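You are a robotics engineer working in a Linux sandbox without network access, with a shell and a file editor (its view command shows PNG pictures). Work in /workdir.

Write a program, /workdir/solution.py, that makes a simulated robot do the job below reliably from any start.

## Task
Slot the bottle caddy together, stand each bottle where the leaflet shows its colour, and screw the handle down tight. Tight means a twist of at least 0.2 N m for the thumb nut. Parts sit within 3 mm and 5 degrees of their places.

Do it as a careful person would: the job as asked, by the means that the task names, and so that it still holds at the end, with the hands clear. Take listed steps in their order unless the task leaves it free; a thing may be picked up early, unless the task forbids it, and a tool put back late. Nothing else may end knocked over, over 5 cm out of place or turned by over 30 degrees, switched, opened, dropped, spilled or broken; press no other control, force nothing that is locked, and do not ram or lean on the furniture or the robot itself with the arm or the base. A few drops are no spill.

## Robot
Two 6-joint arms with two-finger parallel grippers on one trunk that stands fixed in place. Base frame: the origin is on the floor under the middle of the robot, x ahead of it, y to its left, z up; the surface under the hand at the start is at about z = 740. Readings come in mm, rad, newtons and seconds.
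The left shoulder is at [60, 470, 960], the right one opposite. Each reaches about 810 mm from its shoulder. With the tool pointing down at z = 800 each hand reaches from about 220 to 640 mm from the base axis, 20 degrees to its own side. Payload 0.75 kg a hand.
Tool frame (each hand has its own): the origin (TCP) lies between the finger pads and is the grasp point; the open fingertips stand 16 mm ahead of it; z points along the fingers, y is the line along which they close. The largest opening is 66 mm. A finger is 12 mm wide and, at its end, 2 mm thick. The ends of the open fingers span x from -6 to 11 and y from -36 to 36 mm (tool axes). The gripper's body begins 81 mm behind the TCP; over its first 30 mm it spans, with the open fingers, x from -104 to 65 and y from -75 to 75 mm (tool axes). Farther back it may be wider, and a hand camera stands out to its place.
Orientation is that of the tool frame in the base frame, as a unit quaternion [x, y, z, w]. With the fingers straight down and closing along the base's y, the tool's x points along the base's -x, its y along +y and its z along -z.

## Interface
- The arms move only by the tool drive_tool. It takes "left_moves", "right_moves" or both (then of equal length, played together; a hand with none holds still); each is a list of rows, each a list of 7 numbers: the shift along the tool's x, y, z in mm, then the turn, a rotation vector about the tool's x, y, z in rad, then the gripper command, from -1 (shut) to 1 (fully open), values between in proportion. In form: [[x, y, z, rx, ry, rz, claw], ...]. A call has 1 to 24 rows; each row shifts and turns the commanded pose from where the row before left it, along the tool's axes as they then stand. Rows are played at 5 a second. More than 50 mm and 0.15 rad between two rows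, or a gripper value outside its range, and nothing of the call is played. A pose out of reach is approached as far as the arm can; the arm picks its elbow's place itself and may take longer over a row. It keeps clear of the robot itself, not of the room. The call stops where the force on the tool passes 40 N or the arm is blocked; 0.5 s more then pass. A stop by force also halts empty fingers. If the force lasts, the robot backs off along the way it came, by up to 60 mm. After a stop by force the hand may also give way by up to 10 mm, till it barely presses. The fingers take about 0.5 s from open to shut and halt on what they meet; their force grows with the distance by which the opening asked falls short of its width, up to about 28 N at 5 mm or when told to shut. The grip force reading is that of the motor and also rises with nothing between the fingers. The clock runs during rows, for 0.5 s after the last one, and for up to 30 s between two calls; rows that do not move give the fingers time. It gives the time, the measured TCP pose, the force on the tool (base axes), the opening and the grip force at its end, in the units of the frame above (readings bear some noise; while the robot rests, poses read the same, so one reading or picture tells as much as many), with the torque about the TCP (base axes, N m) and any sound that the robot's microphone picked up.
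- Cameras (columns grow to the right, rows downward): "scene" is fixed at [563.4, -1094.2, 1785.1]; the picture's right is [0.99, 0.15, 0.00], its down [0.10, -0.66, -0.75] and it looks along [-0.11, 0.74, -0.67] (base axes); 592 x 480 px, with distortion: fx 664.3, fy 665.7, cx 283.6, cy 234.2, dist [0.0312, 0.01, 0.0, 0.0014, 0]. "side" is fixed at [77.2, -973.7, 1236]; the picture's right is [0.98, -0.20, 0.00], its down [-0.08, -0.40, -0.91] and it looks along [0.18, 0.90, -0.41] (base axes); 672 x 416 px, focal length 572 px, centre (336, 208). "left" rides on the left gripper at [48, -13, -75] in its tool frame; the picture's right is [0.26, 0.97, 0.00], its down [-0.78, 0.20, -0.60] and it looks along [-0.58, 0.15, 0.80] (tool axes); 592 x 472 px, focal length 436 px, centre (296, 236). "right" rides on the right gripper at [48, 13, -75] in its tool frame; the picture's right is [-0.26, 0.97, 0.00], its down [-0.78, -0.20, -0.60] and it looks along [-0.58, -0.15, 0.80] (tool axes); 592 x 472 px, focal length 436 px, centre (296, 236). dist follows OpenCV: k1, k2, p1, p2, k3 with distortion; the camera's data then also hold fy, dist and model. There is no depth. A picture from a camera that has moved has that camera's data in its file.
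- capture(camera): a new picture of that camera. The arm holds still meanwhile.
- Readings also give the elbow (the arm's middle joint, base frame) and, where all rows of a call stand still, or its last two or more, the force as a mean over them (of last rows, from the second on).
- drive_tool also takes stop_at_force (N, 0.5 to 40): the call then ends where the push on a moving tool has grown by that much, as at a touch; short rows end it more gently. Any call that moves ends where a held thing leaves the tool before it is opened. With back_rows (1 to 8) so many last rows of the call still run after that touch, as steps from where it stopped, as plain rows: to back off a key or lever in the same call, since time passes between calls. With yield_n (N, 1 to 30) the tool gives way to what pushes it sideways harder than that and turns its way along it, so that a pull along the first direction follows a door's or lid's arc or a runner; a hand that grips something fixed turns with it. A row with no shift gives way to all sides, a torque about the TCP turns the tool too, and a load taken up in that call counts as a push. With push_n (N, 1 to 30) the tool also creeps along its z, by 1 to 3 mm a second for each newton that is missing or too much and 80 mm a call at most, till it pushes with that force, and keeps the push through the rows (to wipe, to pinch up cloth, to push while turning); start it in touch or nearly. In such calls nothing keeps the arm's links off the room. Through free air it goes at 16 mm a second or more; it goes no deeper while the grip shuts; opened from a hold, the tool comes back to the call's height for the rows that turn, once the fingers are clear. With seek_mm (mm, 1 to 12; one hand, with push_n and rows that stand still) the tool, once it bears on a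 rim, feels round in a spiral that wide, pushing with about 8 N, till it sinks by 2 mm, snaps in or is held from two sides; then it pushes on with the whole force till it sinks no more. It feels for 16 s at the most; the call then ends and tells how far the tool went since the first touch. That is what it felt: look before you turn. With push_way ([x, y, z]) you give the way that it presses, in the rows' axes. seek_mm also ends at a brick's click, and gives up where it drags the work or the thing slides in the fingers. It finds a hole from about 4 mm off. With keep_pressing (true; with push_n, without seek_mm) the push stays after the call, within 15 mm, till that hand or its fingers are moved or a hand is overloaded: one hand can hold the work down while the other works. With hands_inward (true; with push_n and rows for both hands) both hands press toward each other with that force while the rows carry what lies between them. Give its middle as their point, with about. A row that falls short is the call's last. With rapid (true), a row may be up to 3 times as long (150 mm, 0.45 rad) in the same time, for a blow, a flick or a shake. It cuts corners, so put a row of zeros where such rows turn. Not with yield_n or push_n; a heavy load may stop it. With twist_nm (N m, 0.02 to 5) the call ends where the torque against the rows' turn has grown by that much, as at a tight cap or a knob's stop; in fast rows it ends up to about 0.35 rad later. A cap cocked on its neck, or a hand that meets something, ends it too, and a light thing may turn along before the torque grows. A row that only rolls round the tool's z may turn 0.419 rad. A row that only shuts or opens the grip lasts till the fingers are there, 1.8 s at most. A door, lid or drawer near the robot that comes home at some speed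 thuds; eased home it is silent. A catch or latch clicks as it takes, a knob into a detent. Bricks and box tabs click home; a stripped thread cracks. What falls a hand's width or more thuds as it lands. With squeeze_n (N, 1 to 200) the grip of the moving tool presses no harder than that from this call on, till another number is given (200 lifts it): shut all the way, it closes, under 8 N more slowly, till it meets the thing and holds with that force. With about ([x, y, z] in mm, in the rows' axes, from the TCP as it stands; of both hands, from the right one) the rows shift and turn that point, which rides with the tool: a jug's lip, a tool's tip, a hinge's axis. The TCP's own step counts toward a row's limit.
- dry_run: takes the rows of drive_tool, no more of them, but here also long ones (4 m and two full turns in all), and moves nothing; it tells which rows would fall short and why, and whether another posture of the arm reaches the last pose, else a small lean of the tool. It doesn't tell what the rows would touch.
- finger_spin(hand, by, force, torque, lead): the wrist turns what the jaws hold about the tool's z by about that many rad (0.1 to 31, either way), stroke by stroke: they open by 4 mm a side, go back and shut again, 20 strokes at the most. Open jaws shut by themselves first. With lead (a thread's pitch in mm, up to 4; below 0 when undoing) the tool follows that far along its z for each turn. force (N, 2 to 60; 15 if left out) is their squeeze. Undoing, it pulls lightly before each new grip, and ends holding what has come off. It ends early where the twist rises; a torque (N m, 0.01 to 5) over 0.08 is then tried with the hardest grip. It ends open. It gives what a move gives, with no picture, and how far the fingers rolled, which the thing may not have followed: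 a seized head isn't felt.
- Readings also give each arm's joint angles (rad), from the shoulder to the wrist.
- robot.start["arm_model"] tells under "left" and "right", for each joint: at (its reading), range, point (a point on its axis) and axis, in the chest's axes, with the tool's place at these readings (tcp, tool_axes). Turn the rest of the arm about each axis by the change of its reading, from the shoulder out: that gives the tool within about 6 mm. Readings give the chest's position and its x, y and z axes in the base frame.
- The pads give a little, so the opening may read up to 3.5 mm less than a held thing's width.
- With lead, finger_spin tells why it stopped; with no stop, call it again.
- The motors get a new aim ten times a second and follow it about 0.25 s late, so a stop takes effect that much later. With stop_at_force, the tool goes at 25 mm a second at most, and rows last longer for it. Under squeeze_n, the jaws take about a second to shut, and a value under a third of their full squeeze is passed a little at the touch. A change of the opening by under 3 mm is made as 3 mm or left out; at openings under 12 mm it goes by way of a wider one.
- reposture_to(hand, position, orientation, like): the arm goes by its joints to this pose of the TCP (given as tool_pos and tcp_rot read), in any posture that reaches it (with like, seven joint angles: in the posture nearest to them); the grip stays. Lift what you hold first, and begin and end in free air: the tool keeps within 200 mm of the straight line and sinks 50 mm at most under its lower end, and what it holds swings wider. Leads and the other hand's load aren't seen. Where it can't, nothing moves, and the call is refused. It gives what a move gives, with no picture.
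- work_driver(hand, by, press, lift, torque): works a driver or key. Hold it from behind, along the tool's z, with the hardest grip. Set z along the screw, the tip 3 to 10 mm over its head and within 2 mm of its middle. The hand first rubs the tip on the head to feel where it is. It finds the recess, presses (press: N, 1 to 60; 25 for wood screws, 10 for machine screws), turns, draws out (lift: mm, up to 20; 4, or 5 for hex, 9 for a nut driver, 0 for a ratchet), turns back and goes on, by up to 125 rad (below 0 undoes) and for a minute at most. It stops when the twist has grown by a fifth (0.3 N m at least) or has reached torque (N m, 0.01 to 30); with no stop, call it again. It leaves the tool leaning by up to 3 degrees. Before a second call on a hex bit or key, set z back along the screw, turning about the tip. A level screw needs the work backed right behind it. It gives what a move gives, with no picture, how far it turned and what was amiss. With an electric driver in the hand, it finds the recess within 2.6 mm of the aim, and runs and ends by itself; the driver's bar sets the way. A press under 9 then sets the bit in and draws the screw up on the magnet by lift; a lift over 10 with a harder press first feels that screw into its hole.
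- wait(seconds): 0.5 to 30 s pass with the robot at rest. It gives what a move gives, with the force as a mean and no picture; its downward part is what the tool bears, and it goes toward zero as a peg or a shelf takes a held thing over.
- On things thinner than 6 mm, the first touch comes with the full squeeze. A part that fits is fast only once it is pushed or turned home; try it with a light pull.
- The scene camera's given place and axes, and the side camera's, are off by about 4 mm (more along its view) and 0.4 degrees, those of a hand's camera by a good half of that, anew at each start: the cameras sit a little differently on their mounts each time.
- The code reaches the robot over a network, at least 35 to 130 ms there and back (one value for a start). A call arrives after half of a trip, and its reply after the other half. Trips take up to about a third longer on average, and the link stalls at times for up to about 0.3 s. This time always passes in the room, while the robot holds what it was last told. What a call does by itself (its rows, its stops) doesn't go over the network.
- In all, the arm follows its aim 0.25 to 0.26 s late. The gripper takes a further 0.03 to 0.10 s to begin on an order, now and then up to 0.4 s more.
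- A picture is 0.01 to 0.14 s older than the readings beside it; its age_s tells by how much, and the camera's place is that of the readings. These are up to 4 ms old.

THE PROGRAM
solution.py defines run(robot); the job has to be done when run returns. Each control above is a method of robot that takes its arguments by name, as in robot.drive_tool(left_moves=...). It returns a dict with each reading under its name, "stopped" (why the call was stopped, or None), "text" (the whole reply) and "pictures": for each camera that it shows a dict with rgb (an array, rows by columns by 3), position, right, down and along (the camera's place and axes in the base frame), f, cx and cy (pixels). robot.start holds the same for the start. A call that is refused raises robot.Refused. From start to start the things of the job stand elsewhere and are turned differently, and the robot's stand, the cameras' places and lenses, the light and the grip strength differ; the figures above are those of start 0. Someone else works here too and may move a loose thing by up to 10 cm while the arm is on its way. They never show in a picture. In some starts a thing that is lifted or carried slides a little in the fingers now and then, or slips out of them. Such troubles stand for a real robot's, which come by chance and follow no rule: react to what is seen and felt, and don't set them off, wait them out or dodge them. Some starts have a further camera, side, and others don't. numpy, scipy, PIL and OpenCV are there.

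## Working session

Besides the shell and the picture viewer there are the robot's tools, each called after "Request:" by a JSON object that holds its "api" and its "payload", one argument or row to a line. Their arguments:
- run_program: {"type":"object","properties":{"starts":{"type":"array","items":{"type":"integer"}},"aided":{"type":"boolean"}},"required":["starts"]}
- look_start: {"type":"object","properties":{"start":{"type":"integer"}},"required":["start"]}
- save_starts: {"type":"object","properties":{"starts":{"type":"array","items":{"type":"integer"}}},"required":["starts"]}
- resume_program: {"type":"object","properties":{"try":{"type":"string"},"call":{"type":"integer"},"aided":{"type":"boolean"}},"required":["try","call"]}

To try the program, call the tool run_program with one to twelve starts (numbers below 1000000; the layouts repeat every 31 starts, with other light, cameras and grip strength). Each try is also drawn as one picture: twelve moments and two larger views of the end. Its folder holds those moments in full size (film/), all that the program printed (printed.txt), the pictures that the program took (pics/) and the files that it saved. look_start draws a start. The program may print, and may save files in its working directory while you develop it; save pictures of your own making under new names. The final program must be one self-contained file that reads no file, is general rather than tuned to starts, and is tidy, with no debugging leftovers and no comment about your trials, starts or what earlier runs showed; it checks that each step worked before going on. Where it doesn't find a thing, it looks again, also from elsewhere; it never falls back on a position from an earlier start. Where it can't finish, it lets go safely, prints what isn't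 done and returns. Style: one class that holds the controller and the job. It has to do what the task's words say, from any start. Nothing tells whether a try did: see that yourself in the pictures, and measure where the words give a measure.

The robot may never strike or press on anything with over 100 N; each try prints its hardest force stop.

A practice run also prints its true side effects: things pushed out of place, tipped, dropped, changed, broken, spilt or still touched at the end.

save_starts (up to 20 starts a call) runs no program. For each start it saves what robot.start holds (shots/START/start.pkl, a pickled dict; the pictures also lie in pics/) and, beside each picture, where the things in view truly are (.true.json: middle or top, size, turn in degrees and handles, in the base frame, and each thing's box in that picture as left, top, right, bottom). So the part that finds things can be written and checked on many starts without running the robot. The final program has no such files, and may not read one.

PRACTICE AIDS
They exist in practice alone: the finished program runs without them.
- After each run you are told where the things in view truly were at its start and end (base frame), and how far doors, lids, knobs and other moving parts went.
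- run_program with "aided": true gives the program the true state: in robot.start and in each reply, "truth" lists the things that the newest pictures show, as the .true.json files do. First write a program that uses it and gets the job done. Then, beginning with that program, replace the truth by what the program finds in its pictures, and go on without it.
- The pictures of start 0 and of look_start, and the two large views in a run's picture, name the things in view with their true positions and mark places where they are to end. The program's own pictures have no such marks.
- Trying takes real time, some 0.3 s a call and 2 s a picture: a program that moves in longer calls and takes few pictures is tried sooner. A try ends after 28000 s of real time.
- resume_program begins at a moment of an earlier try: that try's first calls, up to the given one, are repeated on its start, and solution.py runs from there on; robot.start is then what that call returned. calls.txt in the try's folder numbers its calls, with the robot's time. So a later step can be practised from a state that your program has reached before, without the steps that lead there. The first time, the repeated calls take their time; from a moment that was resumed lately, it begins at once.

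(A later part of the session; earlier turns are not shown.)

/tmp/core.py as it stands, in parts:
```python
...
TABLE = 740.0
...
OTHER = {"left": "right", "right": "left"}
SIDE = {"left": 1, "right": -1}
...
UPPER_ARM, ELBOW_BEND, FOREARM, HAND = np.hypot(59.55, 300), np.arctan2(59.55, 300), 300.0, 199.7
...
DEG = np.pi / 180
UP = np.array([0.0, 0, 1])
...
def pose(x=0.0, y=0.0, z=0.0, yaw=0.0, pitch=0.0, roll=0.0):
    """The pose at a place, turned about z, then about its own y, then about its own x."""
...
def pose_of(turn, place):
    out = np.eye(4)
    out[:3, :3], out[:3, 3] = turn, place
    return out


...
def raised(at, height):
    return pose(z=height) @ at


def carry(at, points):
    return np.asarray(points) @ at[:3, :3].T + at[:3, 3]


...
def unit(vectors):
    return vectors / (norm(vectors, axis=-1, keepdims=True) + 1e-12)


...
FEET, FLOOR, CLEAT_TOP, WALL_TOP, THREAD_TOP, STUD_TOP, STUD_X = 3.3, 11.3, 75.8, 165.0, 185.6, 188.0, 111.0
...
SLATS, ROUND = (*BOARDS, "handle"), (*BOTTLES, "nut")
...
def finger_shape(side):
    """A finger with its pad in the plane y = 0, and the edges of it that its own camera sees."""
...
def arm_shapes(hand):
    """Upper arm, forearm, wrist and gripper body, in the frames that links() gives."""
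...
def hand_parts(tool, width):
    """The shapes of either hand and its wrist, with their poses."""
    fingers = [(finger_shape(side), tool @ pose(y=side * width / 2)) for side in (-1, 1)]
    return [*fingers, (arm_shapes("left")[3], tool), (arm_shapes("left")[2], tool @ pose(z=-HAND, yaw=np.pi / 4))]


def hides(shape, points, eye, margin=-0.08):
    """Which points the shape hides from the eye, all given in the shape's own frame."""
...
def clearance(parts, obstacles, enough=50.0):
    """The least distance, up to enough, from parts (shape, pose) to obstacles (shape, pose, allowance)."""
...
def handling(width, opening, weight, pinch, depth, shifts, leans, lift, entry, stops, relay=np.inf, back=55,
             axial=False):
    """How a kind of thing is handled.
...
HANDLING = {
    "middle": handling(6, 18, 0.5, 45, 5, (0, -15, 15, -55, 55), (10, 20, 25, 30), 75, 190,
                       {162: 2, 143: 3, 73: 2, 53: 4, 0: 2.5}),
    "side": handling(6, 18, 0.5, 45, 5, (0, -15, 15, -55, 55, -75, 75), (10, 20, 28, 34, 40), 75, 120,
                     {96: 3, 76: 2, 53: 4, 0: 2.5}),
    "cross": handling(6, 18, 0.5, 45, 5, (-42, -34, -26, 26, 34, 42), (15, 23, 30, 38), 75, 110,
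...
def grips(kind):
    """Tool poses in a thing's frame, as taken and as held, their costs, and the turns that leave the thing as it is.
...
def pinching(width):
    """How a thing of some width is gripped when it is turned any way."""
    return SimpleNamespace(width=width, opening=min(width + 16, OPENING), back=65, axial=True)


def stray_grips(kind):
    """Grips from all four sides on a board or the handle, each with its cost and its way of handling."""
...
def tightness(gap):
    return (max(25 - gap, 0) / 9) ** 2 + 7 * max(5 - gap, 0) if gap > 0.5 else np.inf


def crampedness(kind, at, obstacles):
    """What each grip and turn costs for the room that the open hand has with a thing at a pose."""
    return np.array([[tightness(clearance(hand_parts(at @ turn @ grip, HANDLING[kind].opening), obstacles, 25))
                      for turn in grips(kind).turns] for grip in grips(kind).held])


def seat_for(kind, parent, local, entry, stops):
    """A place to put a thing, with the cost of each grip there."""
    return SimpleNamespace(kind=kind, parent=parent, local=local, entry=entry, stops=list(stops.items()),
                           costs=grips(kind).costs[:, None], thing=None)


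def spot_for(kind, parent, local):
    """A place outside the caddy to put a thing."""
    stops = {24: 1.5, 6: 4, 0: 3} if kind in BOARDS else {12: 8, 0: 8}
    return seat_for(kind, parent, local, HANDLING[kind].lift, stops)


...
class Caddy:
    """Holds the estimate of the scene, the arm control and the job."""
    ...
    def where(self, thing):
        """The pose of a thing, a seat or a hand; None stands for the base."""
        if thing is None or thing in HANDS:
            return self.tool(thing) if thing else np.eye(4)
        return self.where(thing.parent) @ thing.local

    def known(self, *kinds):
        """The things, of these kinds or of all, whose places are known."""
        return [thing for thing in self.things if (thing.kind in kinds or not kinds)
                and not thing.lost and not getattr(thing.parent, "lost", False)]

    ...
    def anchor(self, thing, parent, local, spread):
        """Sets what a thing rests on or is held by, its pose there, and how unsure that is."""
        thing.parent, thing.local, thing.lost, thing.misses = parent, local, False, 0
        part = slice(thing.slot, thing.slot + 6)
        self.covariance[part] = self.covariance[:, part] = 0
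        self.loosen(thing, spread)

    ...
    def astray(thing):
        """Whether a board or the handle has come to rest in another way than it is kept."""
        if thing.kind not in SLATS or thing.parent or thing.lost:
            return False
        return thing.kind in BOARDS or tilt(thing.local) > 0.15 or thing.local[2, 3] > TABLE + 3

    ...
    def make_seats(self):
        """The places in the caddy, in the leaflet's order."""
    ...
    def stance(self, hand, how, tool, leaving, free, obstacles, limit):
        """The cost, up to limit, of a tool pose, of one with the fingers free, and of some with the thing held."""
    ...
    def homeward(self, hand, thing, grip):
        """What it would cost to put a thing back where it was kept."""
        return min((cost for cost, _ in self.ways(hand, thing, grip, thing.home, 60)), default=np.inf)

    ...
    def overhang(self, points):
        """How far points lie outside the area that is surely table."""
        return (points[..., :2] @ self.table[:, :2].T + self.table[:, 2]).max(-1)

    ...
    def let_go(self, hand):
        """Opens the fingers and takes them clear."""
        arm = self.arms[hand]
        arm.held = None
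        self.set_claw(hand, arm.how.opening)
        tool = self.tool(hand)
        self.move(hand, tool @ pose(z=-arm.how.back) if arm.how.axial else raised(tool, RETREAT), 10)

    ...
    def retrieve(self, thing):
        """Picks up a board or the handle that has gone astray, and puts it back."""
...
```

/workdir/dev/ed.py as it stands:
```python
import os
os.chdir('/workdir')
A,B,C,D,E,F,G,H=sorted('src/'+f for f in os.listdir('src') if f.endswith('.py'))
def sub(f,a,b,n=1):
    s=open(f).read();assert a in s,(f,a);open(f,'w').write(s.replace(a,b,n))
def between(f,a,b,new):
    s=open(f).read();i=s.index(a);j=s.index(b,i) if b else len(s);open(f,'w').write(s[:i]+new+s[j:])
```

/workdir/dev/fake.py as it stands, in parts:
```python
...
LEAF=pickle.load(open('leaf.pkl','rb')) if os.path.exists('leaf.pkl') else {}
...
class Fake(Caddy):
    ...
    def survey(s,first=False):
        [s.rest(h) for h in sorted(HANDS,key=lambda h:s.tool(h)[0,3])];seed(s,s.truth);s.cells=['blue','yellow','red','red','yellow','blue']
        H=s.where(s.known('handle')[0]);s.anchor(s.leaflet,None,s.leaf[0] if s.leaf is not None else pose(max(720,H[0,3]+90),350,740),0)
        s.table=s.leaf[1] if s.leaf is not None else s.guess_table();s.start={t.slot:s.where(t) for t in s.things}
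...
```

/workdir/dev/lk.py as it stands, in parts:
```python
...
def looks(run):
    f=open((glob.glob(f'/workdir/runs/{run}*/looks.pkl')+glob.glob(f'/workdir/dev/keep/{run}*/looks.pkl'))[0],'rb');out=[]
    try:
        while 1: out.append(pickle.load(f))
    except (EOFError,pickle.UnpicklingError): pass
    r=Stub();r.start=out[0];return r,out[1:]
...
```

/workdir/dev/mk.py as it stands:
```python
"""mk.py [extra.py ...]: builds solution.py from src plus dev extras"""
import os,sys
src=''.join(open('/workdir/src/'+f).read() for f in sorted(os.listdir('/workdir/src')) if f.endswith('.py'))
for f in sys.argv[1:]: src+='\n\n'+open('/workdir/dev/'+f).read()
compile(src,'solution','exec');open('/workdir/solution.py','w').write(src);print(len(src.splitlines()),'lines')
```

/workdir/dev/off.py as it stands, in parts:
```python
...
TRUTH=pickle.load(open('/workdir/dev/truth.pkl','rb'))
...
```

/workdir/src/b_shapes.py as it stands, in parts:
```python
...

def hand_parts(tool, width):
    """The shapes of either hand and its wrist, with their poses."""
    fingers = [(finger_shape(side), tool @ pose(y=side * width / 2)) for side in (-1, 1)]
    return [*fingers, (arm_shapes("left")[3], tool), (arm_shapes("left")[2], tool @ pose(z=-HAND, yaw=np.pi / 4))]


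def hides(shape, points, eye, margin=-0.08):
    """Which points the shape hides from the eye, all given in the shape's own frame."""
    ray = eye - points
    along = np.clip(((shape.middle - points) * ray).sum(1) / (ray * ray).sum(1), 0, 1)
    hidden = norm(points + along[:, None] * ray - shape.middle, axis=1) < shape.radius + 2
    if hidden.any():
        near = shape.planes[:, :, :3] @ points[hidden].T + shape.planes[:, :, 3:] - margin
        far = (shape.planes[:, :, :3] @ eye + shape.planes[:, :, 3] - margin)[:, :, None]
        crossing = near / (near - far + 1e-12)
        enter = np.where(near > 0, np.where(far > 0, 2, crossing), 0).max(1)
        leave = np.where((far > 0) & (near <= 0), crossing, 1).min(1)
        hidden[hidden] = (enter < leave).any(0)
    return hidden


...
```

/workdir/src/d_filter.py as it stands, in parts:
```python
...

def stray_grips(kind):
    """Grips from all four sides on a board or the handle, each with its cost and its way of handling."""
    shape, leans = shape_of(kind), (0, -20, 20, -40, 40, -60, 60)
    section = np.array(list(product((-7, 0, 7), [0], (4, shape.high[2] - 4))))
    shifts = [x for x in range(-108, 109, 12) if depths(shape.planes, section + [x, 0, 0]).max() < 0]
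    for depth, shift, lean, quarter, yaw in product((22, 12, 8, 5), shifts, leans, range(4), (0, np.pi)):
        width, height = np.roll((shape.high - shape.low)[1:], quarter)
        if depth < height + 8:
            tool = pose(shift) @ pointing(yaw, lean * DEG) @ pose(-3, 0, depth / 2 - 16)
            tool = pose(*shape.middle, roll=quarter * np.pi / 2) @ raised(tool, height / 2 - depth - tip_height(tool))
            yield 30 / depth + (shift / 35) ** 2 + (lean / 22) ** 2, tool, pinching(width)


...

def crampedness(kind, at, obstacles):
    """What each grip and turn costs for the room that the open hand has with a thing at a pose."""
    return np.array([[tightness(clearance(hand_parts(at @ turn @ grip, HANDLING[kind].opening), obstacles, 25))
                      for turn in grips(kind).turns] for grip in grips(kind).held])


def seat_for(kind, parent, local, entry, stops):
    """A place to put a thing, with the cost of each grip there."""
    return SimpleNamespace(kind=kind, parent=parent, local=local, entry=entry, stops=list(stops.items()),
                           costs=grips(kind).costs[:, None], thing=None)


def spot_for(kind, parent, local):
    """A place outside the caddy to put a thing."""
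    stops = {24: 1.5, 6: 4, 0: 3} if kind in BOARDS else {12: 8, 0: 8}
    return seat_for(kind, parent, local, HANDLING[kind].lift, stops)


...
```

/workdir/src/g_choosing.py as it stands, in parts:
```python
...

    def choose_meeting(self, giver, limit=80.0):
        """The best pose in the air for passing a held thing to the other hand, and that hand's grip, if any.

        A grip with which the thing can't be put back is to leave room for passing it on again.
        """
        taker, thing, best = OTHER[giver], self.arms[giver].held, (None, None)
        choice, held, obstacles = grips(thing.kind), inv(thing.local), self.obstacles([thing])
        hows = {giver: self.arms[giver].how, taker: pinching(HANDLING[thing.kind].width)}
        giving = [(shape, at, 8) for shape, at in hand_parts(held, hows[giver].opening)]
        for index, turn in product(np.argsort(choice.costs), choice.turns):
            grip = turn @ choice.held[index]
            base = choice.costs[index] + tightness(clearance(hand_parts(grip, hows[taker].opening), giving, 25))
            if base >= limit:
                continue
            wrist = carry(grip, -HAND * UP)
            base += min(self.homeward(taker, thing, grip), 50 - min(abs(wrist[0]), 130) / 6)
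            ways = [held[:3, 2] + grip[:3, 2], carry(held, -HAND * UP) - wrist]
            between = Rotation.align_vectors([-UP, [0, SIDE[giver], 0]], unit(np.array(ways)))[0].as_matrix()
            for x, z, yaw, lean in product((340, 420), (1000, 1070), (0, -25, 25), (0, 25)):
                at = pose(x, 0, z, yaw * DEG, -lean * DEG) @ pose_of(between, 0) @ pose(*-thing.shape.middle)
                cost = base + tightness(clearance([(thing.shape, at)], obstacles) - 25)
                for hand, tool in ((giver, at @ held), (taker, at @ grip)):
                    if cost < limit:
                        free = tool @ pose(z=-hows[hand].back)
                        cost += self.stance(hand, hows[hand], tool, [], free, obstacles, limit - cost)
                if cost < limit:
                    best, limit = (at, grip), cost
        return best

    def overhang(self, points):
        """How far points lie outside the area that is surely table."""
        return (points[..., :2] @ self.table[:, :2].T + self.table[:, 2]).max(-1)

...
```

```bash
cd /workdir/dev; cat > /tmp/e.py <<'E'
from ed import *
between(B,'def hand_parts(','def hides(','''def hand_parts(hand, tool, width):
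    """The shapes of a hand and its wrist, with their poses."""
    fingers = [(finger_shape(side), tool @ pose(y=side * width / 2)) for side in (-1, 1)]
    return [*fingers, (arm_shapes(hand)[3], tool), (arm_shapes(hand)[2], tool @ pose(z=-HAND, yaw=np.pi / 4))]


''')
between(D,'def crampedness(','def seat_for(','''def crampedness(kind, at, obstacles):
    """What each grip and turn costs for the room that an open hand has with a thing at a pose."""
    return np.array([[tightness(clearance(hand_parts("left", at @ turn @ grip, HANDLING[kind].opening), obstacles, 25))
                      for turn in grips(kind).turns] for grip in grips(kind).held])


def passing(*holds):
    """What the room between two hands costs as they come to a thing and leave it, each with its grip and handling."""
    gap = 25
    for ((hand, grip, how), (other, its_grip, its_how)), part in product(permutations(holds), (0.3, 0.6, 1, 0)):
        if gap > 0:
            still = [(shape, at, 8 + 14 * part) for shape, at in hand_parts(other, its_grip, its_how.opening)]
            gap = clearance(hand_parts(hand, grip @ pose(z=-part * how.back), how.opening), still, gap)
    return tightness(gap)


''')
between(G,'    def choose_meeting(','    def overhang(','''    def homing_grips(self, hand, thing):
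        """The grips with which a hand can put a thing back, each after its cost, the best first."""
        choice = grips(thing.kind)
        costs = choice.costs + [self.homeward(hand, thing, grip) for grip in choice.held]
        return [(costs[index], turn @ choice.held[index])
                for index in np.argsort(costs) if costs[index] < np.inf for turn in choice.turns]

    def choose_meeting(self, giver, limit=120.0):
        """The best pose in the air for passing a held thing to the other hand, and that hand's grip, if any.

        That hand is either to put the thing back or to return it for a grip with which this one can.
        """
        taker, thing, best = OTHER[giver], self.arms[giver].held, (None, None)
        how, held, obstacles = pinching(HANDLING[thing.kind].width), inv(thing.local), self.obstacles([thing])
        giving, onward = (giver, held, self.arms[giver].how), self.homing_grips(giver, thing)[:24]
        options = [(cost + passing(giving, (taker, grip, how)), grip) for cost, grip in self.homing_grips(taker, thing)]
        for cost, grip, each in stray_grips(thing.kind, (22, 12) if thing.kind == "handle" else (22,)):
            cost += 10 + passing(giving, (taker, grip, how)) if each.width == how.width else np.inf
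            if cost < limit and onward:
                cost += min(more + passing((taker, grip, how), (giver, last, how)) for more, last in onward)
                options.append((cost, grip))
        for base, grip in sorted(options, key=lambda option: option[0]):
            if base >= limit - 8:
                break
            ways = [(held + grip)[:3, 2], ((held - grip) @ [0, 0, -HAND, 1])[:3]]
            between = Rotation.align_vectors([-UP, [0, SIDE[giver], 0]], unit(np.array(ways)))[0].as_matrix()
            for x, z, yaw, lean in product((340, 420), (1000, 1070), (0, -25, 25), (0, 25)):
                at = pose(x, 0, z, yaw * DEG, -lean * DEG) @ pose_of(between, 0) @ pose(*-thing.shape.middle)
                cost = base + tightness(clearance([(thing.shape, at)], obstacles) - 25)
                for hand, tool, each in (giving, (taker, grip, how)):
                    if cost < limit:
                        free = at @ tool @ pose(z=-each.back)
                        cost += self.stance(hand, each, at @ tool, [], free, obstacles, limit - cost)
                if cost < limit:
                    best, limit = (at, grip), cost
        return best

''')
sub(D,'''def stray_grips(kind):
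    """Grips from all four sides on a board or the handle, each with its cost and its way of handling."""''','''def stray_grips(kind, reaches=(22, 12, 8, 5)):
    """Grips from all four sides on a board or the handle, each with its cost and its way of handling."""''')
sub(D,'product((22, 12, 8, 5), shifts','product(reaches, shifts')
E
./py /tmp/e.py; cd ..; python dev/mk.py dbg.py m_drop.py; cd dev; cat > /tmp/t.py <<'E'
from lk import *
import time
r,L=looks('044_start208')
for f,g in (('141','left'),('157','right')):
    c=at(r,f'/workdir/runs/044_start208/state_{f}_hand_over.bin')
    c.arms[g].how=pinching(c.arms[g].how.width)
    t0=time.time();print(*c.choose_meeting(g),time.time()-t0,sep='\n')
E
./py /tmp/t.py; cat fake.py | head -120; cat stress.py | head -60
```

```text
2598 lines
[[   0.15    0.26    0.95  310.44]
 [  -0.28   -0.91    0.29   -9.12]
 [   0.95   -0.32   -0.06 1002.01]
 [   0.      0.      0.      1.  ]]
[[  0.77  -0.    -0.64 -11.08]
 [  0.     1.     0.    -0.  ]
 [  0.64  -0.     0.77   4.28]
 [  0.     0.     0.     1.  ]]
0.8282051086425781
None
None
0.6360762119293213
"""kinematic rehearsal of the planner on true layouts"""
from off import *
import traceback
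LEAF=pickle.load(open('leaf.pkl','rb')) if os.path.exists('leaf.pkl') else {}
FRONT=pickle.load(open('front.pkl','rb'));FRONT[7]=[-1,0,215];FRONT[25]=[-1,0,215]
class Fake(Caddy):
    def __init__(s,start,things,leaf=None):
        s.layout=start;s.q=None;s.log=[];s.n=collections.Counter();s.trail=[]
        Caddy.__init__(s,Replay(start));s.q={h:s.arms[h].goal for h in HANDS};s.w={h:66. for h in HANDS};s.truth=things;s.leaf=leaf
    def joints(s,h): return Caddy.joints(s,h) if s.q is None else s.q[h]
    def width(s,h): return s.w[h]
    def synchronise(s,h): s.arms[h].synced=True
    def follow(s,h,path,push=None,**o):
        s.q[h]=s.arms[h].goal=path[-1];s.n['rows']+=len(path);s.n['calls']+=1
        if min(map(slack,path))<-.03: s.log.append(f'!slack{min(map(slack,path)):.2f}')
        return True
    def set_claw(s,h,w): s.w[h]=w or s.wanted
    def take_hold(s,h,t,g): s.wanted=HANDLING[t.kind].width;return Caddy.take_hold(s,h,t,g)
    def look(s,h): s.n['pics']+=1;return SimpleNamespace(hand=h,seen=s.known())
    def survey(s,first=False):
        [s.rest(h) for h in sorted(HANDS,key=lambda h:s.tool(h)[0,3])];seed(s,s.truth);s.cells=['blue','yellow','red','red','yellow','blue']
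        H=s.where(s.known('handle')[0]);s.anchor(s.leaflet,None,s.leaf[0] if s.leaf is not None else pose(max(720,H[0,3]+90),350,740),0)
        s.table=s.leaf[1] if s.leaf is not None else s.guess_table();s.start={t.slot:s.where(t) for t in s.things}
    def guess_table(s):
        feet=np.vstack([carry(s.where(t),t.shape.corners[t.shape.corners[:,2]<12]) for t in s.known()])[:,:2]
        n=min((np.array([np.cos(a),np.sin(a)]) for a in np.arange(168,193)*DEG),key=lambda n:(feet@n).max()-feet.mean(0)@n)
        return np.array([np.array(FRONT[s.layout])+[0,0,12],[0,1,-620],[0,-1,-max(560,-feet[:,1].min())],[1,0,-850]])
    def screw(s,h,nut): s.let_go(h,'nut');return True
    def pick(s,p): s.log.append(f"{p.thing.kind[:3]}{p.hand[0].upper()}{np.degrees(np.arccos(-p.grip[2,2])):.0f}:{p.cost:.0f}");return Caddy.pick(s,p)
    def draw_out_stand(s):
        x=s.stand.local[0,3];Caddy.draw_out_stand(s)
        if s.stand.local[0,3]!=x: s.log.append(f"!S{s.stand.local[0,3]-x:.0f}")
    def park(s,t,*a): s.log.append('P');return Caddy.park(s,t,*a)
    def face(s,*a,**k):
        if not V: return False
        ok=Caddy.face(s,*a,**k)
        if not ok: s.log.append('(blind)')
        return ok
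    def drag(s,h,g,path):
        Caddy.drag(s,h,g,path);F=s.where(s.frame);s.log.append(f'D{h[0].upper()}({F[0,3]:.0f},{F[1,3]:.0f},{heading(F)/DEG%180:.0f})')
def one(st,things=None):
    c=Fake(st%31,things or TRUTH[st],LEAF.get(st%31));t0=time.time();res='ok'
    try: c.survey();c.seats=c.make_seats();c.assemble()
    except RuntimeError as e: res='FAIL '+str(e)+' @'+'/'.join(f.name for f in traceback.extract_tb(e.__traceback__)[2:] )
    F=c.start[c.frame.slot];c.log=[x for x in c.log if x[0] in 'PD!(' or int(x.split(':')[1])>(13 if 'cro' in x else 10)];print(st,f'{time.time()-t0:.0f}s ({F[0,3]:.0f},{F[1,3]:.0f},{heading(F)/DEG%180:.0f})',' '.join(c.log),dict(c.n) if V else '',res,flush=True);return c
V=0
if __name__=='__main__':
    V=len(sys.argv)>2
    for st in eval(sys.argv[1]): one(st)
# stress.py seeds: rehearsal with jittered layouts, varied reach and things moved by someone else
from fake import *
import fake,copy
class Stress(Fake):
    def take_hold(s,h,t,g):
        s.count+=1
        if s.count in s.moments and t.parent is None and t.kind!='frame':
            at=s.where(t)
            for _ in range(50):
                a,d=s.R.uniform(0,6.3),s.R.uniform(40,100); new=pose(d*np.cos(a),d*np.sin(a))@at
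                near=min(outreach(x.root,new) for x in s.arms.values())
                if clearance([(t.shape,raised(new,1))],s.obstacles([t]),15)>=15 and s.overhang(carry(new,t.shape.corners)).max()<-15 and near<max(680,min(outreach(x.root,at) for x in s.arms.values())):
                    t.local=new; s.log.append(f'!M{t.kind[:3]}({new[0,3]:.0f},{new[1,3]:.0f})'); return False
        return Fake.take_hold(s,h,t,g)
def go(k):
    R=np.random.default_rng(k); st=k%31; things=copy.deepcopy(TRUTH[st]); off=R.normal(0,5,2)
    for t in things: t['centre']=np.array(t['centre'],float); t['centre'][:2]+=off+R.normal(0,2,2)
    c=Stress(st,things,LEAF.get(st)); c.R=R; c.count=0; c.moments=R.integers(1,24,2); t0=time.time(); res='ok'
    for a in c.arms.values(): a.reach=R.choice([600,600,580])
    try: c.survey();c.seats=c.make_seats();c.assemble()
    except RuntimeError as e: res='FAIL '+str(e)+' @'+'/'.join(f.name for f in traceback.extract_tb(e.__traceback__)[2:])
    c.log=[x for x in c.log if x[0] in 'PD!(' or int(x.split(':')[1])>(15 if 'cro' in x else 14)]; print(k,st,f'{time.time()-t0:.0f}s',' '.join(c.log),res,flush=True); return c
if __name__=='__main__':
    for k in eval(sys.argv[1]): go(k)
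```

```bash
cd /workdir/dev; cat > /tmp/e.py <<'E'
from ed import *
sub(G,'''        giving, onward = (giver, held, self.arms[giver].how), self.homing_grips(giver, thing)[:24]
        options = [(cost + passing(giving, (taker, grip, how)), grip) for cost, grip in self.homing_grips(taker, thing)]
''','''        giving, direct = (giver, held, self.arms[giver].how), self.homing_grips(taker, thing)
        onward = self.homing_grips(giver, thing) or [(cost + 20, grip) for cost, grip in direct]
        options = [(cost + passing(giving, (taker, grip, how)), grip) for cost, grip in direct]
''')
sub(G,'for more, last in onward)','for more, last in onward[:24])')
sub('dev/fake.py',"def take_hold(s,h,t,g): s.wanted=HANDLING[t.kind].width;return Caddy.take_hold(s,h,t,g)","def take_hold(s,h,t,g,how=None): s.wanted=(how or HANDLING[t.kind]).width;return Caddy.take_hold(s,h,t,g,how)")
sub('dev/fake.py',"s.let_go(h,'nut')","s.let_go(h)")
sub('dev/stress.py',"def take_hold(s,h,t,g):","def take_hold(s,h,t,g,how=None):")
sub('dev/stress.py',"Fake.take_hold(s,h,t,g)","Fake.take_hold(s,h,t,g,how)")
E
./py /tmp/e.py; cd ..; python dev/mk.py dbg.py; cd dev; cat > resc.py <<'E'
from fake import *
class R(Fake):
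    def hand_over(s,g):
        h=Caddy.hand_over(s,g); s.log.append(f'{g[0]}>{h[0]}'); return h
    def take_hold(s,h,t,g,how=None):
        s.log.append(f'{h[0].upper()}{how.width:.0f}@{g[0,3]:.0f}'); return Fake.take_hold(s,h,t,g,how)
def go(k):
    G=np.random.default_rng(k); st=k%31; c=R(st,TRUTH[st],LEAF.get(st)); c.survey(); c.seats=c.make_seats(); res='ok'; t0=time.time()
    t=c.known(SLATS[k%4])[0]; t.home=spot_for(t.kind,t.parent,t.local); a=c.where(t)[:2,3]; b=c.where(c.frame)[:2,3]
    for i in range(3000):
        p=a+G.uniform(0,1)*(b-a)+G.normal(0,30+i/20,2); roll=(G.choice([1,3]) if t.kind!='handle' else 1)*np.pi/2
        at=pose(*p,0,G.uniform(0,6.3),roll=roll)@pose(*-t.shape.middle); z0=carry(at,t.shape.corners)[:,2].min()
        at=raised(at,TABLE-z0+(FLOOR if norm(p-b)<60 else 0))
        if clearance([(t.shape,raised(at,2))],c.obstacles([t]),5)>1 and c.overhang(carry(at,t.shape.corners)).max()<0: break
    c.anchor(t,None,at,0)
    try:
        c.retrieve(t)
        if c.astray(t): res='NO GRIP'
    except RuntimeError as e: res='FAIL '+str(e)+' @'+'/'.join(f.name for f in traceback.extract_tb(e.__traceback__)[2:])
    print(k,t.kind,p.round(),f'{at[2,3]:.0f} {time.time()-t0:.0f}s',' '.join(c.log),res,flush=True); return c
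if __name__=='__main__':
    for k in eval(sys.argv[1]): go(k)
E
(./py resc.py "range(0,40,2)" > /tmp/a.txt 2>&1 &  ./py resc.py "range(1,40,2)" > /tmp/b.txt 2>&1; wait); cat /tmp/a.txt /tmp/b.txt | cut -c1-170
```

```text
2575 lines
0 middle [497.  48.] 754 10s L62@85 R6@-9 l>r L6@15 r>l ok
2 cross [519. 210.] 754 6s L62@15 R6@-41 l>r L6@26 r>l ok
4 middle [462. 147.] 754 10s L62@95 R6@-45 l>r L6@-0 r>l ok
6 cross [479. 127.] 743 6s L62@-55 R6@15 l>r L6@-26 r>l ok
8 middle [375.  49.] 754 9s L62@-78 R6@51 l>r L6@-0 r>l ok
10 cross [520. -28.] 754 6s L62@-54 R6@9 l>r L6@-26 r>l ok
12 middle [571. -84.] 754 6s R62@99 L6@-0 r>l ok
14 cross [472. 146.] 754 5s L62@-9 R6@53 l>r L6@-26 r>l ok
16 middle [446. -12.] 754 11s L62@10 R6@65 l>r L6@-0 r>l ok
18 cross [ 511. -143.] 754 3s R62@-15 L6@46 r>l ok
20 middle [423.  14.] 754 11s L62@103 R6@-9 l>r L6@15 r>l ok
22 cross [498. 173.] 754 6s L62@15 R6@-41 l>r L6@26 r>l ok
24 middle [504. 172.] 754 9s L62@69 R6@-45 l>r L6@-0 r>l ok
26 cross [520.  96.] 754 6s L62@-50 R6@15 l>r L6@-26 r>l ok
28 middle [502. 196.] 743 10s L62@9 R6@-53 l>r L6@0 r>l ok
30 cross [486. -24.] 754 0s  NO GRIP
32 middle [444. 171.] 754 11s L62@3 R6@-53 l>r L6@0 r>l ok
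34 cross [513. 210.] 754 6s !slack-0.06 L62@-14 R6@51 l>r L6@-26 r>l ok
36 middle [497.  37.] 743 9s L62@74 R6@-9 l>r L6@15 r>l ok
38 cross [417. 146.] 743 0s  NO GRIP
1 side [416. 147.] 754 10s L62@-81 R6@9 l>r L6@-15 r>l ok
3 handle [484. 390.] 752 23s !slack-0.06 L14@78 R24@-21 l>r L24@25 r>l ok
5 side [ 497. -156.] 754 3s R62@-107 L6@-0 r>l ok
7 handle [494. 189.] 752 23s L14@-3 R24@65 l>r L24@-0 r>l ok
9 side [ 502. -118.] 754 5s R62@93 L6@-0 r>l ok
11 handle [529. 110.] 752 23s L14@1 R24@-53 l>r L24@55 r>l ok
13 side [522.   7.] 754 1s  NO GRIP
15 handle [670. 186.] 752 6s L14@-67 l>l l>l l>l l>l l>l FAIL no hand can put the handle back @put_back
17 side [497.  92.] 754 10s L62@81 R6@-45 l>r L6@-0 r>l ok
19 handle [506. 203.] 752 22s L14@-27 R24@51 l>r L24@-30 r>l ok
21 side [475.  19.] 754 6s L62@-69 R6@51 l>r L6@-0 r>l ok
23 handle [606. 272.] 752 22s L14@1 R24@-63 l>r L24@-0 r>l ok
25 side [537. -41.] 754 11s L62@-102 R6@-9 l>r L6@15 r>l ok
27 handle [545. 135.] 763 6s L14@18 l>l l>l l>l l>l l>l FAIL no hand can put the handle back @put_back
29 side [422.  71.] 754 11s L62@-97 R6@-9 l>r L6@15 r>l ok
31 handle [497.  67.] 763 22s L14@-11 R24@-65 l>r L24@53 r>l ok
33 side [489. 169.] 754 10s L62@3 R6@-53 l>r L6@0 r>l ok
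35 handle [440. 117.] 763 23s L14@3 R24@-65 l>r L24@28 r>l ok
37 side [500. -20.] 754 8s L62@98 R6@-9 l>r L6@15 r>l ok
39 handle [439. 391.] 752 24s L14@-3 R24@65 l>r L24@-0 r>l ok
```

```bash
cd /workdir; python dev/mk.py dbg.py m_drop.py
```

```text
2599 lines
```

Request:
{"api": "run_program", "payload": {
  "starts": [208,205,215,206],
  "aided": true
}}

```text
start 208: the program ran to its end; ended at 1176 s after 736 calls; force stops 1, the hardest at 41 N; side effects: none; picture: runs/045_start208/film.png
truly, at the start (base frame, mm): caddy frame middle [471.0, 131.0, 834.0], turned 112.0 degrees; side board middle [273.0, 401.0, 779.0], turned -76.0 degrees; side board middle [310.0, 410.0, 779.0], turned -76.0 degrees; middle board middle [346.0, 420.0, 779.0], turned -76.0 degrees; cross board middle [383.0, 429.0, 779.0], turned -76.0 degrees; cross board middle [420.0, 438.0, 779.0], turned -76.0 degrees; bitter stubby bottle middle [478.0, -274.0, 812.0], turned 163.0 degrees; bitter stubby bottle middle [729.0, -220.0, 812.0], turned -30.0 degrees; cider stubby bottle middle [615.0, -402.0, 812.0], turned 114.0 degrees; cider stubby bottle middle [599.0, -195.0, 812.0], turned 71.0 degrees; ginger stubby bottle middle [502.0, -57.0, 812.0], turned 145.0 degrees; ginger stubby bottle middle [604.0, -72.0, 812.0], turned 73.0 degrees; handle bar middle [534.0, 439.0, 747.0], turned 76.0 degrees; thumb nut middle [677.0, 320.0, 747.0], turned 98.0 degrees; board stand middle [346.0, 420.0, 751.0], turned -76.0 degrees; leaflet middle [790.0, 428.0, 873.0], turned -75.0 degrees
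truly, at the end (base frame, mm): caddy frame middle [480.0, 88.0, 834.0], turned 104.0 degrees; side board middle [281.0, 403.0, 779.0], turned -78.0 degrees; side board middle [318.0, 411.0, 779.0], turned -78.0 degrees; middle board middle [359.0, 444.0, 793.0], turned -76.0 degrees; cross board middle [393.0, 427.0, 779.0], turned -77.0 degrees; cross board middle [430.0, 435.0, 779.0], turned -78.0 degrees; bitter stubby bottle middle [478.0, -274.0, 812.0], turned 163.0 degrees; bitter stubby bottle middle [729.0, -220.0, 812.0], turned -30.0 degrees; cider stubby bottle middle [615.0, -402.0, 812.0], turned 114.0 degrees; cider stubby bottle middle [599.0, -195.0, 812.0], turned 71.0 degrees; ginger stubby bottle middle [622.0, 390.0, 812.0], turned -170.0 degrees; ginger stubby bottle middle [604.0, -72.0, 812.0], turned 73.0 degrees; handle bar middle [534.0, 439.0, 747.0], turned 76.0 degrees; thumb nut middle [677.0, 320.0, 747.0], turned 98.0 degrees; thumb nut middle [387.0, 285.0, 747.0], turned 128.0 degrees; board stand middle [356.0, 419.0, 751.0], turned -78.0 degrees
DROP middle 0.45 [388.9 361.3 966.5]
Trouble: the middle slipped out of the left hand
Trouble: the middle does not go into its place
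Trouble: the middle does not go into its place
Trouble: the middle does not go into its place
Trouble: the middle does not go into its place
Trouble: the left arm was stopped
Not in place: middle, side, side, cross, cross, cider, cider, bitter, bitter, ginger, ginger, handle, nut, nut.
bottles  twists []
calls 736 looks 407 cpu 268

start 205: the program ran to its end; ended at 1335 s after 626 calls; force stops 0; side effects: none; picture: runs/045_start205/film.png
truly, at the start (base frame, mm): caddy frame middle [443.0, 38.0, 834.0], turned -92.0 degrees; side board middle [340.0, 308.0, 779.0], turned -93.0 degrees; side board middle [378.0, 305.0, 779.0], turned -93.0 degrees; middle board middle [416.0, 303.0, 779.0], turned -93.0 degrees; cross board middle [454.0, 301.0, 779.0], turned -93.0 degrees; cross board middle [492.0, 299.0, 779.0], turned -93.0 degrees; bitter stubby bottle middle [427.0, -288.0, 812.0], turned 116.0 degrees; bitter stubby bottle middle [526.0, -374.0, 812.0], turned -87.0 degrees; cider stubby bottle middle [443.0, -455.0, 812.0], turned -17.0 degrees; cider stubby bottle middle [405.0, -147.0, 812.0], turned -108.0 degrees; ginger stubby bottle middle [574.0, -184.0, 812.0], turned -48.0 degrees; ginger stubby bottle middle [287.0, -137.0, 812.0], turned 43.0 degrees; handle bar middle [597.0, 251.0, 747.0], turned 84.0 degrees; thumb nut middle [273.0, 292.0, 747.0], turned -62.0 degrees; thumb nut middle [289.0, 76.0, 747.0], turned -18.0 degrees; board stand middle [416.0, 303.0, 751.0], turned -93.0 degrees
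truly, at the end (base frame, mm): caddy frame middle [432.0, 62.0, 834.0], turned -86.0 degrees; side board middle [352.0, 305.0, 779.0], turned -94.0 degrees; side board middle [390.0, 303.0, 779.0], turned -94.0 degrees; middle board middle [434.0, 315.0, 765.0], turned -94.0 degrees; cross board middle [469.0, 298.0, 779.0], turned -94.0 degrees; cross board middle [504.0, 296.0, 779.0], turned -94.0 degrees; bitter stubby bottle middle [427.0, -288.0, 812.0], turned 116.0 degrees; bitter stubby bottle middle [526.0, -374.0, 812.0], turned -87.0 degrees; cider stubby bottle middle [443.0, -455.0, 812.0], turned -17.0 degrees; cider stubby bottle middle [405.0, -147.0, 812.0], turned -108.0 degrees; ginger stubby bottle middle [574.0, -184.0, 812.0], turned -48.0 degrees; ginger stubby bottle middle [287.0, -137.0, 812.0], turned 43.0 degrees; handle bar middle [597.0, 251.0, 747.0], turned 84.0 degrees; thumb nut middle [273.0, 292.0, 747.0], turned -62.0 degrees; thumb nut middle [289.0, 76.0, 747.0], turned -18.0 degrees; board stand middle [429.0, 300.0, 751.0], turned -94.0 degrees
DROP middle 0.23 [389.1 317.4 916. ]
Trouble: the middle slipped out of the left hand
Trouble: can't find the middle
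Trouble: can't find the middle
Trouble: no hand can take the middle to its place
Trouble: no hand can take the middle to its place
Not in place: middle, side, side, cross, cross, cider, cider, bitter, bitter, ginger, ginger, handle, nut, nut.
bottles  twists []
calls 626 looks 265 cpu 368

start 215: the program ran to its end; ended at 704 s after 338 calls; force stops 0; side effects: none; picture: runs/045_start215/film.png
truly, at the start (base frame, mm): caddy frame middle [435.0, 27.0, 834.0], turned -84.0 degrees; side board middle [289.0, 304.0, 779.0], turned -80.0 degrees; side board middle [326.0, 310.0, 779.0], turned -80.0 degrees; middle board middle [364.0, 317.0, 779.0], turned -80.0 degrees; cross board middle [401.0, 324.0, 779.0], turned -80.0 degrees; cross board middle [438.0, 330.0, 779.0], turned -80.0 degrees; bitter stubby bottle middle [637.0, -95.0, 812.0], turned 137.0 degrees; bitter stubby bottle middle [556.0, -423.0, 812.0], turned 104.0 degrees; cider stubby bottle middle [425.0, -437.0, 812.0], turned 94.0 degrees; cider stubby bottle middle [320.0, -243.0, 812.0], turned 122.0 degrees; ginger stubby bottle middle [570.0, -198.0, 812.0], turned 168.0 degrees; ginger stubby bottle middle [275.0, -129.0, 812.0], turned -129.0 degrees; handle bar middle [544.0, 213.0, 747.0], turned -86.0 degrees; thumb nut middle [612.0, 35.0, 747.0], turned -173.0 degrees; thumb nut middle [457.0, -284.0, 747.0], turned 45.0 degrees; board stand middle [364.0, 317.0, 751.0], turned -80.0 degrees
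truly, at the end (base frame, mm): caddy frame middle [415.0, 67.0, 834.0], turned -76.0 degrees; side board middle [329.0, 428.0, 758.0], turned 86.0 degrees; side board middle [481.0, 46.0, 790.0], turned 169.0 degrees; middle board middle [414.0, 67.0, 783.0], turned -76.0 degrees; cross board middle [400.0, 323.0, 779.0], turned -80.0 degrees; cross board middle [438.0, 330.0, 779.0], turned -80.0 degrees; bitter stubby bottle middle [637.0, -95.0, 812.0], turned 137.0 degrees; bitter stubby bottle middle [556.0, -423.0, 812.0], turned 104.0 degrees; cider stubby bottle middle [425.0, -437.0, 812.0], turned 94.0 degrees; cider stubby bottle middle [320.0, -243.0, 812.0], turned 122.0 degrees; ginger stubby bottle middle [570.0, -198.0, 812.0], turned 168.0 degrees; ginger stubby bottle middle [275.0, -129.0, 812.0], turned -129.0 degrees; handle bar middle [544.0, 213.0, 747.0], turned -86.0 degrees; thumb nut middle [612.0, 35.0, 747.0], turned -173.0 degrees; thumb nut middle [457.0, -284.0, 747.0], turned 45.0 degrees; board stand middle [363.0, 317.0, 751.0], turned -80.0 degrees
DROP middle 0.11 [372.4 312.4 850.5]
Trouble: the middle slipped out of the left hand
DROP side 0.29 [337.5 301.6 941.9]
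Trouble: the side slipped out of the left hand
DROP side 0.53 [361.4 216.8 964.2]
Trouble: the side slipped out of the left hand
Trouble: the left arm can't bring the side to its place
Trouble: the left arm can't bring the side to its place
Trouble: the left arm can't bring the side to its place
Trouble: the left arm can't bring the side to its place
Not in place: side, side, cross, cross, cider, cider, bitter, bitter, ginger, ginger, handle, nut, nut.
bottles  twists []
calls 338 looks 132 cpu 182

start 206: the program ran to its end; ended at 1719 s after 878 calls; force stops 0; side effects: none; picture: runs/045_start206/film.png
truly, at the start (base frame, mm): caddy frame middle [431.0, -19.0, 834.0], turned 155.0 degrees; side board middle [311.0, 311.0, 779.0], turned -98.0 degrees; side board middle [349.0, 306.0, 779.0], turned -98.0 degrees; middle board middle [386.0, 300.0, 779.0], turned -98.0 degrees; cross board middle [424.0, 295.0, 779.0], turned -98.0 degrees; cross board middle [462.0, 290.0, 779.0], turned -98.0 degrees; bitter stubby bottle middle [656.0, -183.0, 812.0], turned -34.0 degrees; bitter stubby bottle middle [508.0, -264.0, 812.0], turned -146.0 degrees; cider stubby bottle middle [353.0, -437.0, 812.0], turned 174.0 degrees; cider stubby bottle middle [362.0, -344.0, 812.0], turned 86.0 degrees; ginger stubby bottle middle [363.0, -221.0, 812.0], turned 52.0 degrees; ginger stubby bottle middle [559.0, -437.0, 812.0], turned -80.0 degrees; handle bar middle [626.0, 277.0, 747.0], turned 123.0 degrees; thumb nut middle [560.0, 142.0, 747.0], turned -69.0 degrees; thumb nut middle [377.0, 166.0, 747.0], turned 75.0 degrees; board stand middle [386.0, 300.0, 751.0], turned -98.0 degrees
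truly, at the end (base frame, mm): caddy frame middle [405.0, 49.0, 834.0], turned 159.0 degrees; side board middle [429.0, 112.0, 783.0], turned -21.0 degrees; side board middle [380.0, -15.0, 783.0], turned 159.0 degrees; middle board middle [405.0, 49.0, 783.0], turned 159.0 degrees; cross board middle [373.0, 61.0, 783.0], turned 69.0 degrees; cross board middle [437.0, 36.0, 783.0], turned -111.0 degrees; bitter stubby bottle middle [656.0, -183.0, 812.0], turned -34.0 degrees; bitter stubby bottle middle [508.0, -264.0, 812.0], turned -146.0 degrees; cider stubby bottle middle [353.0, -437.0, 812.0], turned 174.0 degrees; cider stubby bottle middle [362.0, -344.0, 812.0], turned 86.0 degrees; ginger stubby bottle middle [363.0, -221.0, 812.0], turned 52.0 degrees; ginger stubby bottle middle [559.0, -437.0, 812.0], turned -80.0 degrees; handle bar middle [405.0, 49.0, 913.0], turned 159.0 degrees; thumb nut middle [569.0, 160.0, 747.0], turned -40.0 degrees; thumb nut middle [504.0, 457.0, 747.0], turned 150.0 degrees; board stand middle [385.0, 300.0, 751.0], turned -98.0 degrees
DROP middle 0.54 [423.7 153.7 930.9]
Trouble: the middle slipped out of the left hand
DROP side 0.45 [332.3 274.8 887.8]
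Trouble: the side slipped out of the left hand
DROP side 0.65 [373.4  59.  950.7]
Trouble: the side slipped out of the left hand
DROP cross 0.11 [461.6 285.3 824.8]
Trouble: the cross slipped out of the left hand
DROP cross 0.26 [436.2 262.2 851.9]
Trouble: the cross slipped out of the left hand
DROP handle 0.67 [467.5 131.4 987.5]
Trouble: the handle slipped out of the left hand
The caddy is assembled, filled and screwed tight.
bottles  twists []
calls 878 looks 352 cpu 354
```

```bash
cd /workdir; grep -v "drive_\|look#\|repost\|FIND\|find ->" runs/045_start208/log.txt | cut -c1-130 | sed -n '/RETRIEVE/,$p' | head -40; echo; grep -v "drive_\|look#\|repost\|misfit" runs/045_start205/log.txt | cut -c1-130 | sed -n '/DROP/,$p' | head -50;  echo; grep -v "drive_\|look#\|repost\|misfit" runs/045_start215/log.txt | cut -c1-130 | sed -n '/DROP side/,$p' | head -50
```

```text
[123] RETRIEVE middle[365.3 236.7 832.7]
[125] TAKE_HOLD left middle[365.3 236.7 832.7]  
[130] SURVEY
[184] take_hold -> False
[184] RETRIEVE middle[333.3 342.3 763.9]
[186] TAKE_HOLD left middle[333.1 342.3 763.8]  
[195] take_hold -> True
[197] PUT_BACK left
[197] HAND_OVER left
[203] TAKE_HOLD right middle[ 344.8  -19.8 1020.3]  
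[208] take_hold -> True
[212] hand_over -> right
[212] HAND_OVER right
[217] TAKE_HOLD left middle[ 421.   -29.3 1070.7]  
[223] take_hold -> True
[227] hand_over -> left
[227] DELIVER left middle[345.3 426.5 747.8]
[238]   misfit middle h32 [2.7 2.1] tilt 0.4
[241]   misfit middle h32 [7.  3.8] tilt 2.2
[244]   misfit middle h32 [12.5  4.9] tilt 1.6
[247]   misfit middle h32 [11.2  0.6] tilt 1.2
[250]   misfit middle h32 [10.   2.9] tilt 0.6
[253]   misfit middle h14 [11.1 11.7] tilt 3.5
[256]   misfit middle h32 [14.1  9.4] tilt 3.1
[259]   misfit middle h32 [ 2.2 -0.7] tilt 0.3
[262]   misfit middle h32 [25.1  3.2] tilt 4.3
[265]   misfit middle h32 [23.3 10. ] tilt 4.2
[268]   misfit middle h32 [1.5 0. ] tilt 0.1
[271]   misfit middle h14 [11.  -0.5] tilt 1.1
[274]   misfit middle h14 [0.5 3. ] tilt 1.2
[277]   misfit middle h8 [8.1 0.8] tilt 0.4
[281] deliver -> True
[281] put_back -> True
[281] MAKE_WORKPLACE
[281] DRAW_OUT_STAND
[281] FILL middle[473.6 138.8 751.4]
[281] PICK middle78 left lean10 cost5 at[344.2 435.9]
[281] TAKE_HOLD left middle[344.2 435.9 747.8] 
[287] take_hold -> True
[289] pick -> True

[55] DROP middle
[57] deliver RAISED the middle slipped out of the left hand
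[57] fill RAISED the middle slipped out of the left hand
[57] RECOVER
[59] SURVEY 
[89] FIND middle[389.4 318.1 916.7] 
[89] find -> False
[118] FIND middle[447.9  53.  827.6] 
[118] find -> False
[118] MAKE_WORKPLACE
[118] DRAW_OUT_STAND
[118] FILL middle[434.5  60.7 751.2]
[118] fill RAISED can't find the middle
[118] RECOVER
[118] SURVEY 
[148] FIND middle[444.8  40.2 833.4] 
[148] find -> False
[177] FIND middle[456.2  28.9 820.5] 
[177] find -> False
[177] MAKE_WORKPLACE
[177] DRAW_OUT_STAND
[177] FILL middle[434.5  60.8 751.1]
[177] fill RAISED can't find the middle
[177] RECOVER
[177] SURVEY 
[206] FIND middle[446.7  32.7 831.7] 
[206] find -> True
[206] RETRIEVE middle[371.1 405.8 865.4]
[208] TAKE_HOLD left middle[371.1 405.8 865.4]  
[219] take_hold -> False
[219] RETRIEVE middle[376.1 406.9 868.5]
[223] TAKE_HOLD left middle[379.7 399.4 862.8]  
[231] SURVEY
[260] FIND middle[379.7 399.3 862.8] 
[260] find -> True
[260] take_hold -> False
[260] RETRIEVE middle[450.6  94.9 829.4]
[262] TAKE_HOLD right middle[460.3  98.4 834.7]  
[270] SURVEY
[299] FIND middle[460.3  98.4 834.7] 
[299] find -> True
[299] take_hold -> False
[299] MAKE_WORKPLACE
[299] DRAW_OUT_STAND
[299] RETRIEVE middle[387.  404.  840.7]
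[301] TAKE_HOLD left middle[387.  404.  840.7]  
[311] take_hold -> False
[311] RETRIEVE middle[388.9 404.  841.9]
[315] TAKE_HOLD left middle[388.9 404.  841.9]  
[323] SURVEY

[156] DROP side
[158] deliver RAISED the side slipped out of the left hand
[158] fill RAISED the side slipped out of the left hand
[158] RECOVER
[160] SURVEY 
[190] FIND side[337.5 301.3 943.7] 
[190] find -> True
[190] RETRIEVE side[338.  301.3 765.1]
[192] RETRIEVE side[338.6 301.1 764.9]
[194] RETRIEVE side[338.7 301.1 764.8]
[196] MAKE_WORKPLACE
[196] DRAW_OUT_STAND
[196] RETRIEVE side[338.8 301.1 764.8]
[198] RETRIEVE side[338.8 301.2 764.8]
[200] RETRIEVE side[338.9 301.2 764.8]
[202] FILL side[481.2  82.8 751.7]
[202] PICK side66 left lean10 cost2 at[289.  302.6]
[202] TAKE_HOLD left side[289.  302.6 747.9] 
[208] take_hold -> True
[210] pick -> True
[210] DELIVER left side[481.2  82.8 751.8]
[211] DROP side
[213] deliver RAISED the side slipped out of the left hand
[213] fill RAISED the side slipped out of the left hand
[213] RECOVER
[215] SURVEY 
[245] FIND side[361.9 217.4 964.1] 
[245] find -> True
[245] RETRIEVE side[288.7 485.6 849.4]
[247] TAKE_HOLD left side[288.7 485.6 849.4]  
[252] SURVEY
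[282] FIND side[288.7 485.5 849.5] 
[282] find -> True
[282] take_hold -> False
[282] RETRIEVE side[339.  300.  749.8]
[284] TAKE_HOLD left side[339.  300.2 749.8]  
[294] take_hold -> True
[296] PUT_BACK left
[296] HAND_OVER left
[301] TAKE_HOLD right side[ 327.5  -17.5 1089. ]  
[306] take_hold -> True
[310] hand_over -> right
[310] HAND_OVER right
[317] TAKE_HOLD left side[ 419.8  -31.3 1071.5]  
[323] take_hold -> True
[327] hand_over -> left
[327] DELIVER left side[325.5 308.2 748. ]
[328] deliver RAISED the left arm can't bring the side to its place
[328] put_back RAISED the left arm can't bring the side to its place
[328] retrieve RAISED the left arm can't bring the side to its place
```

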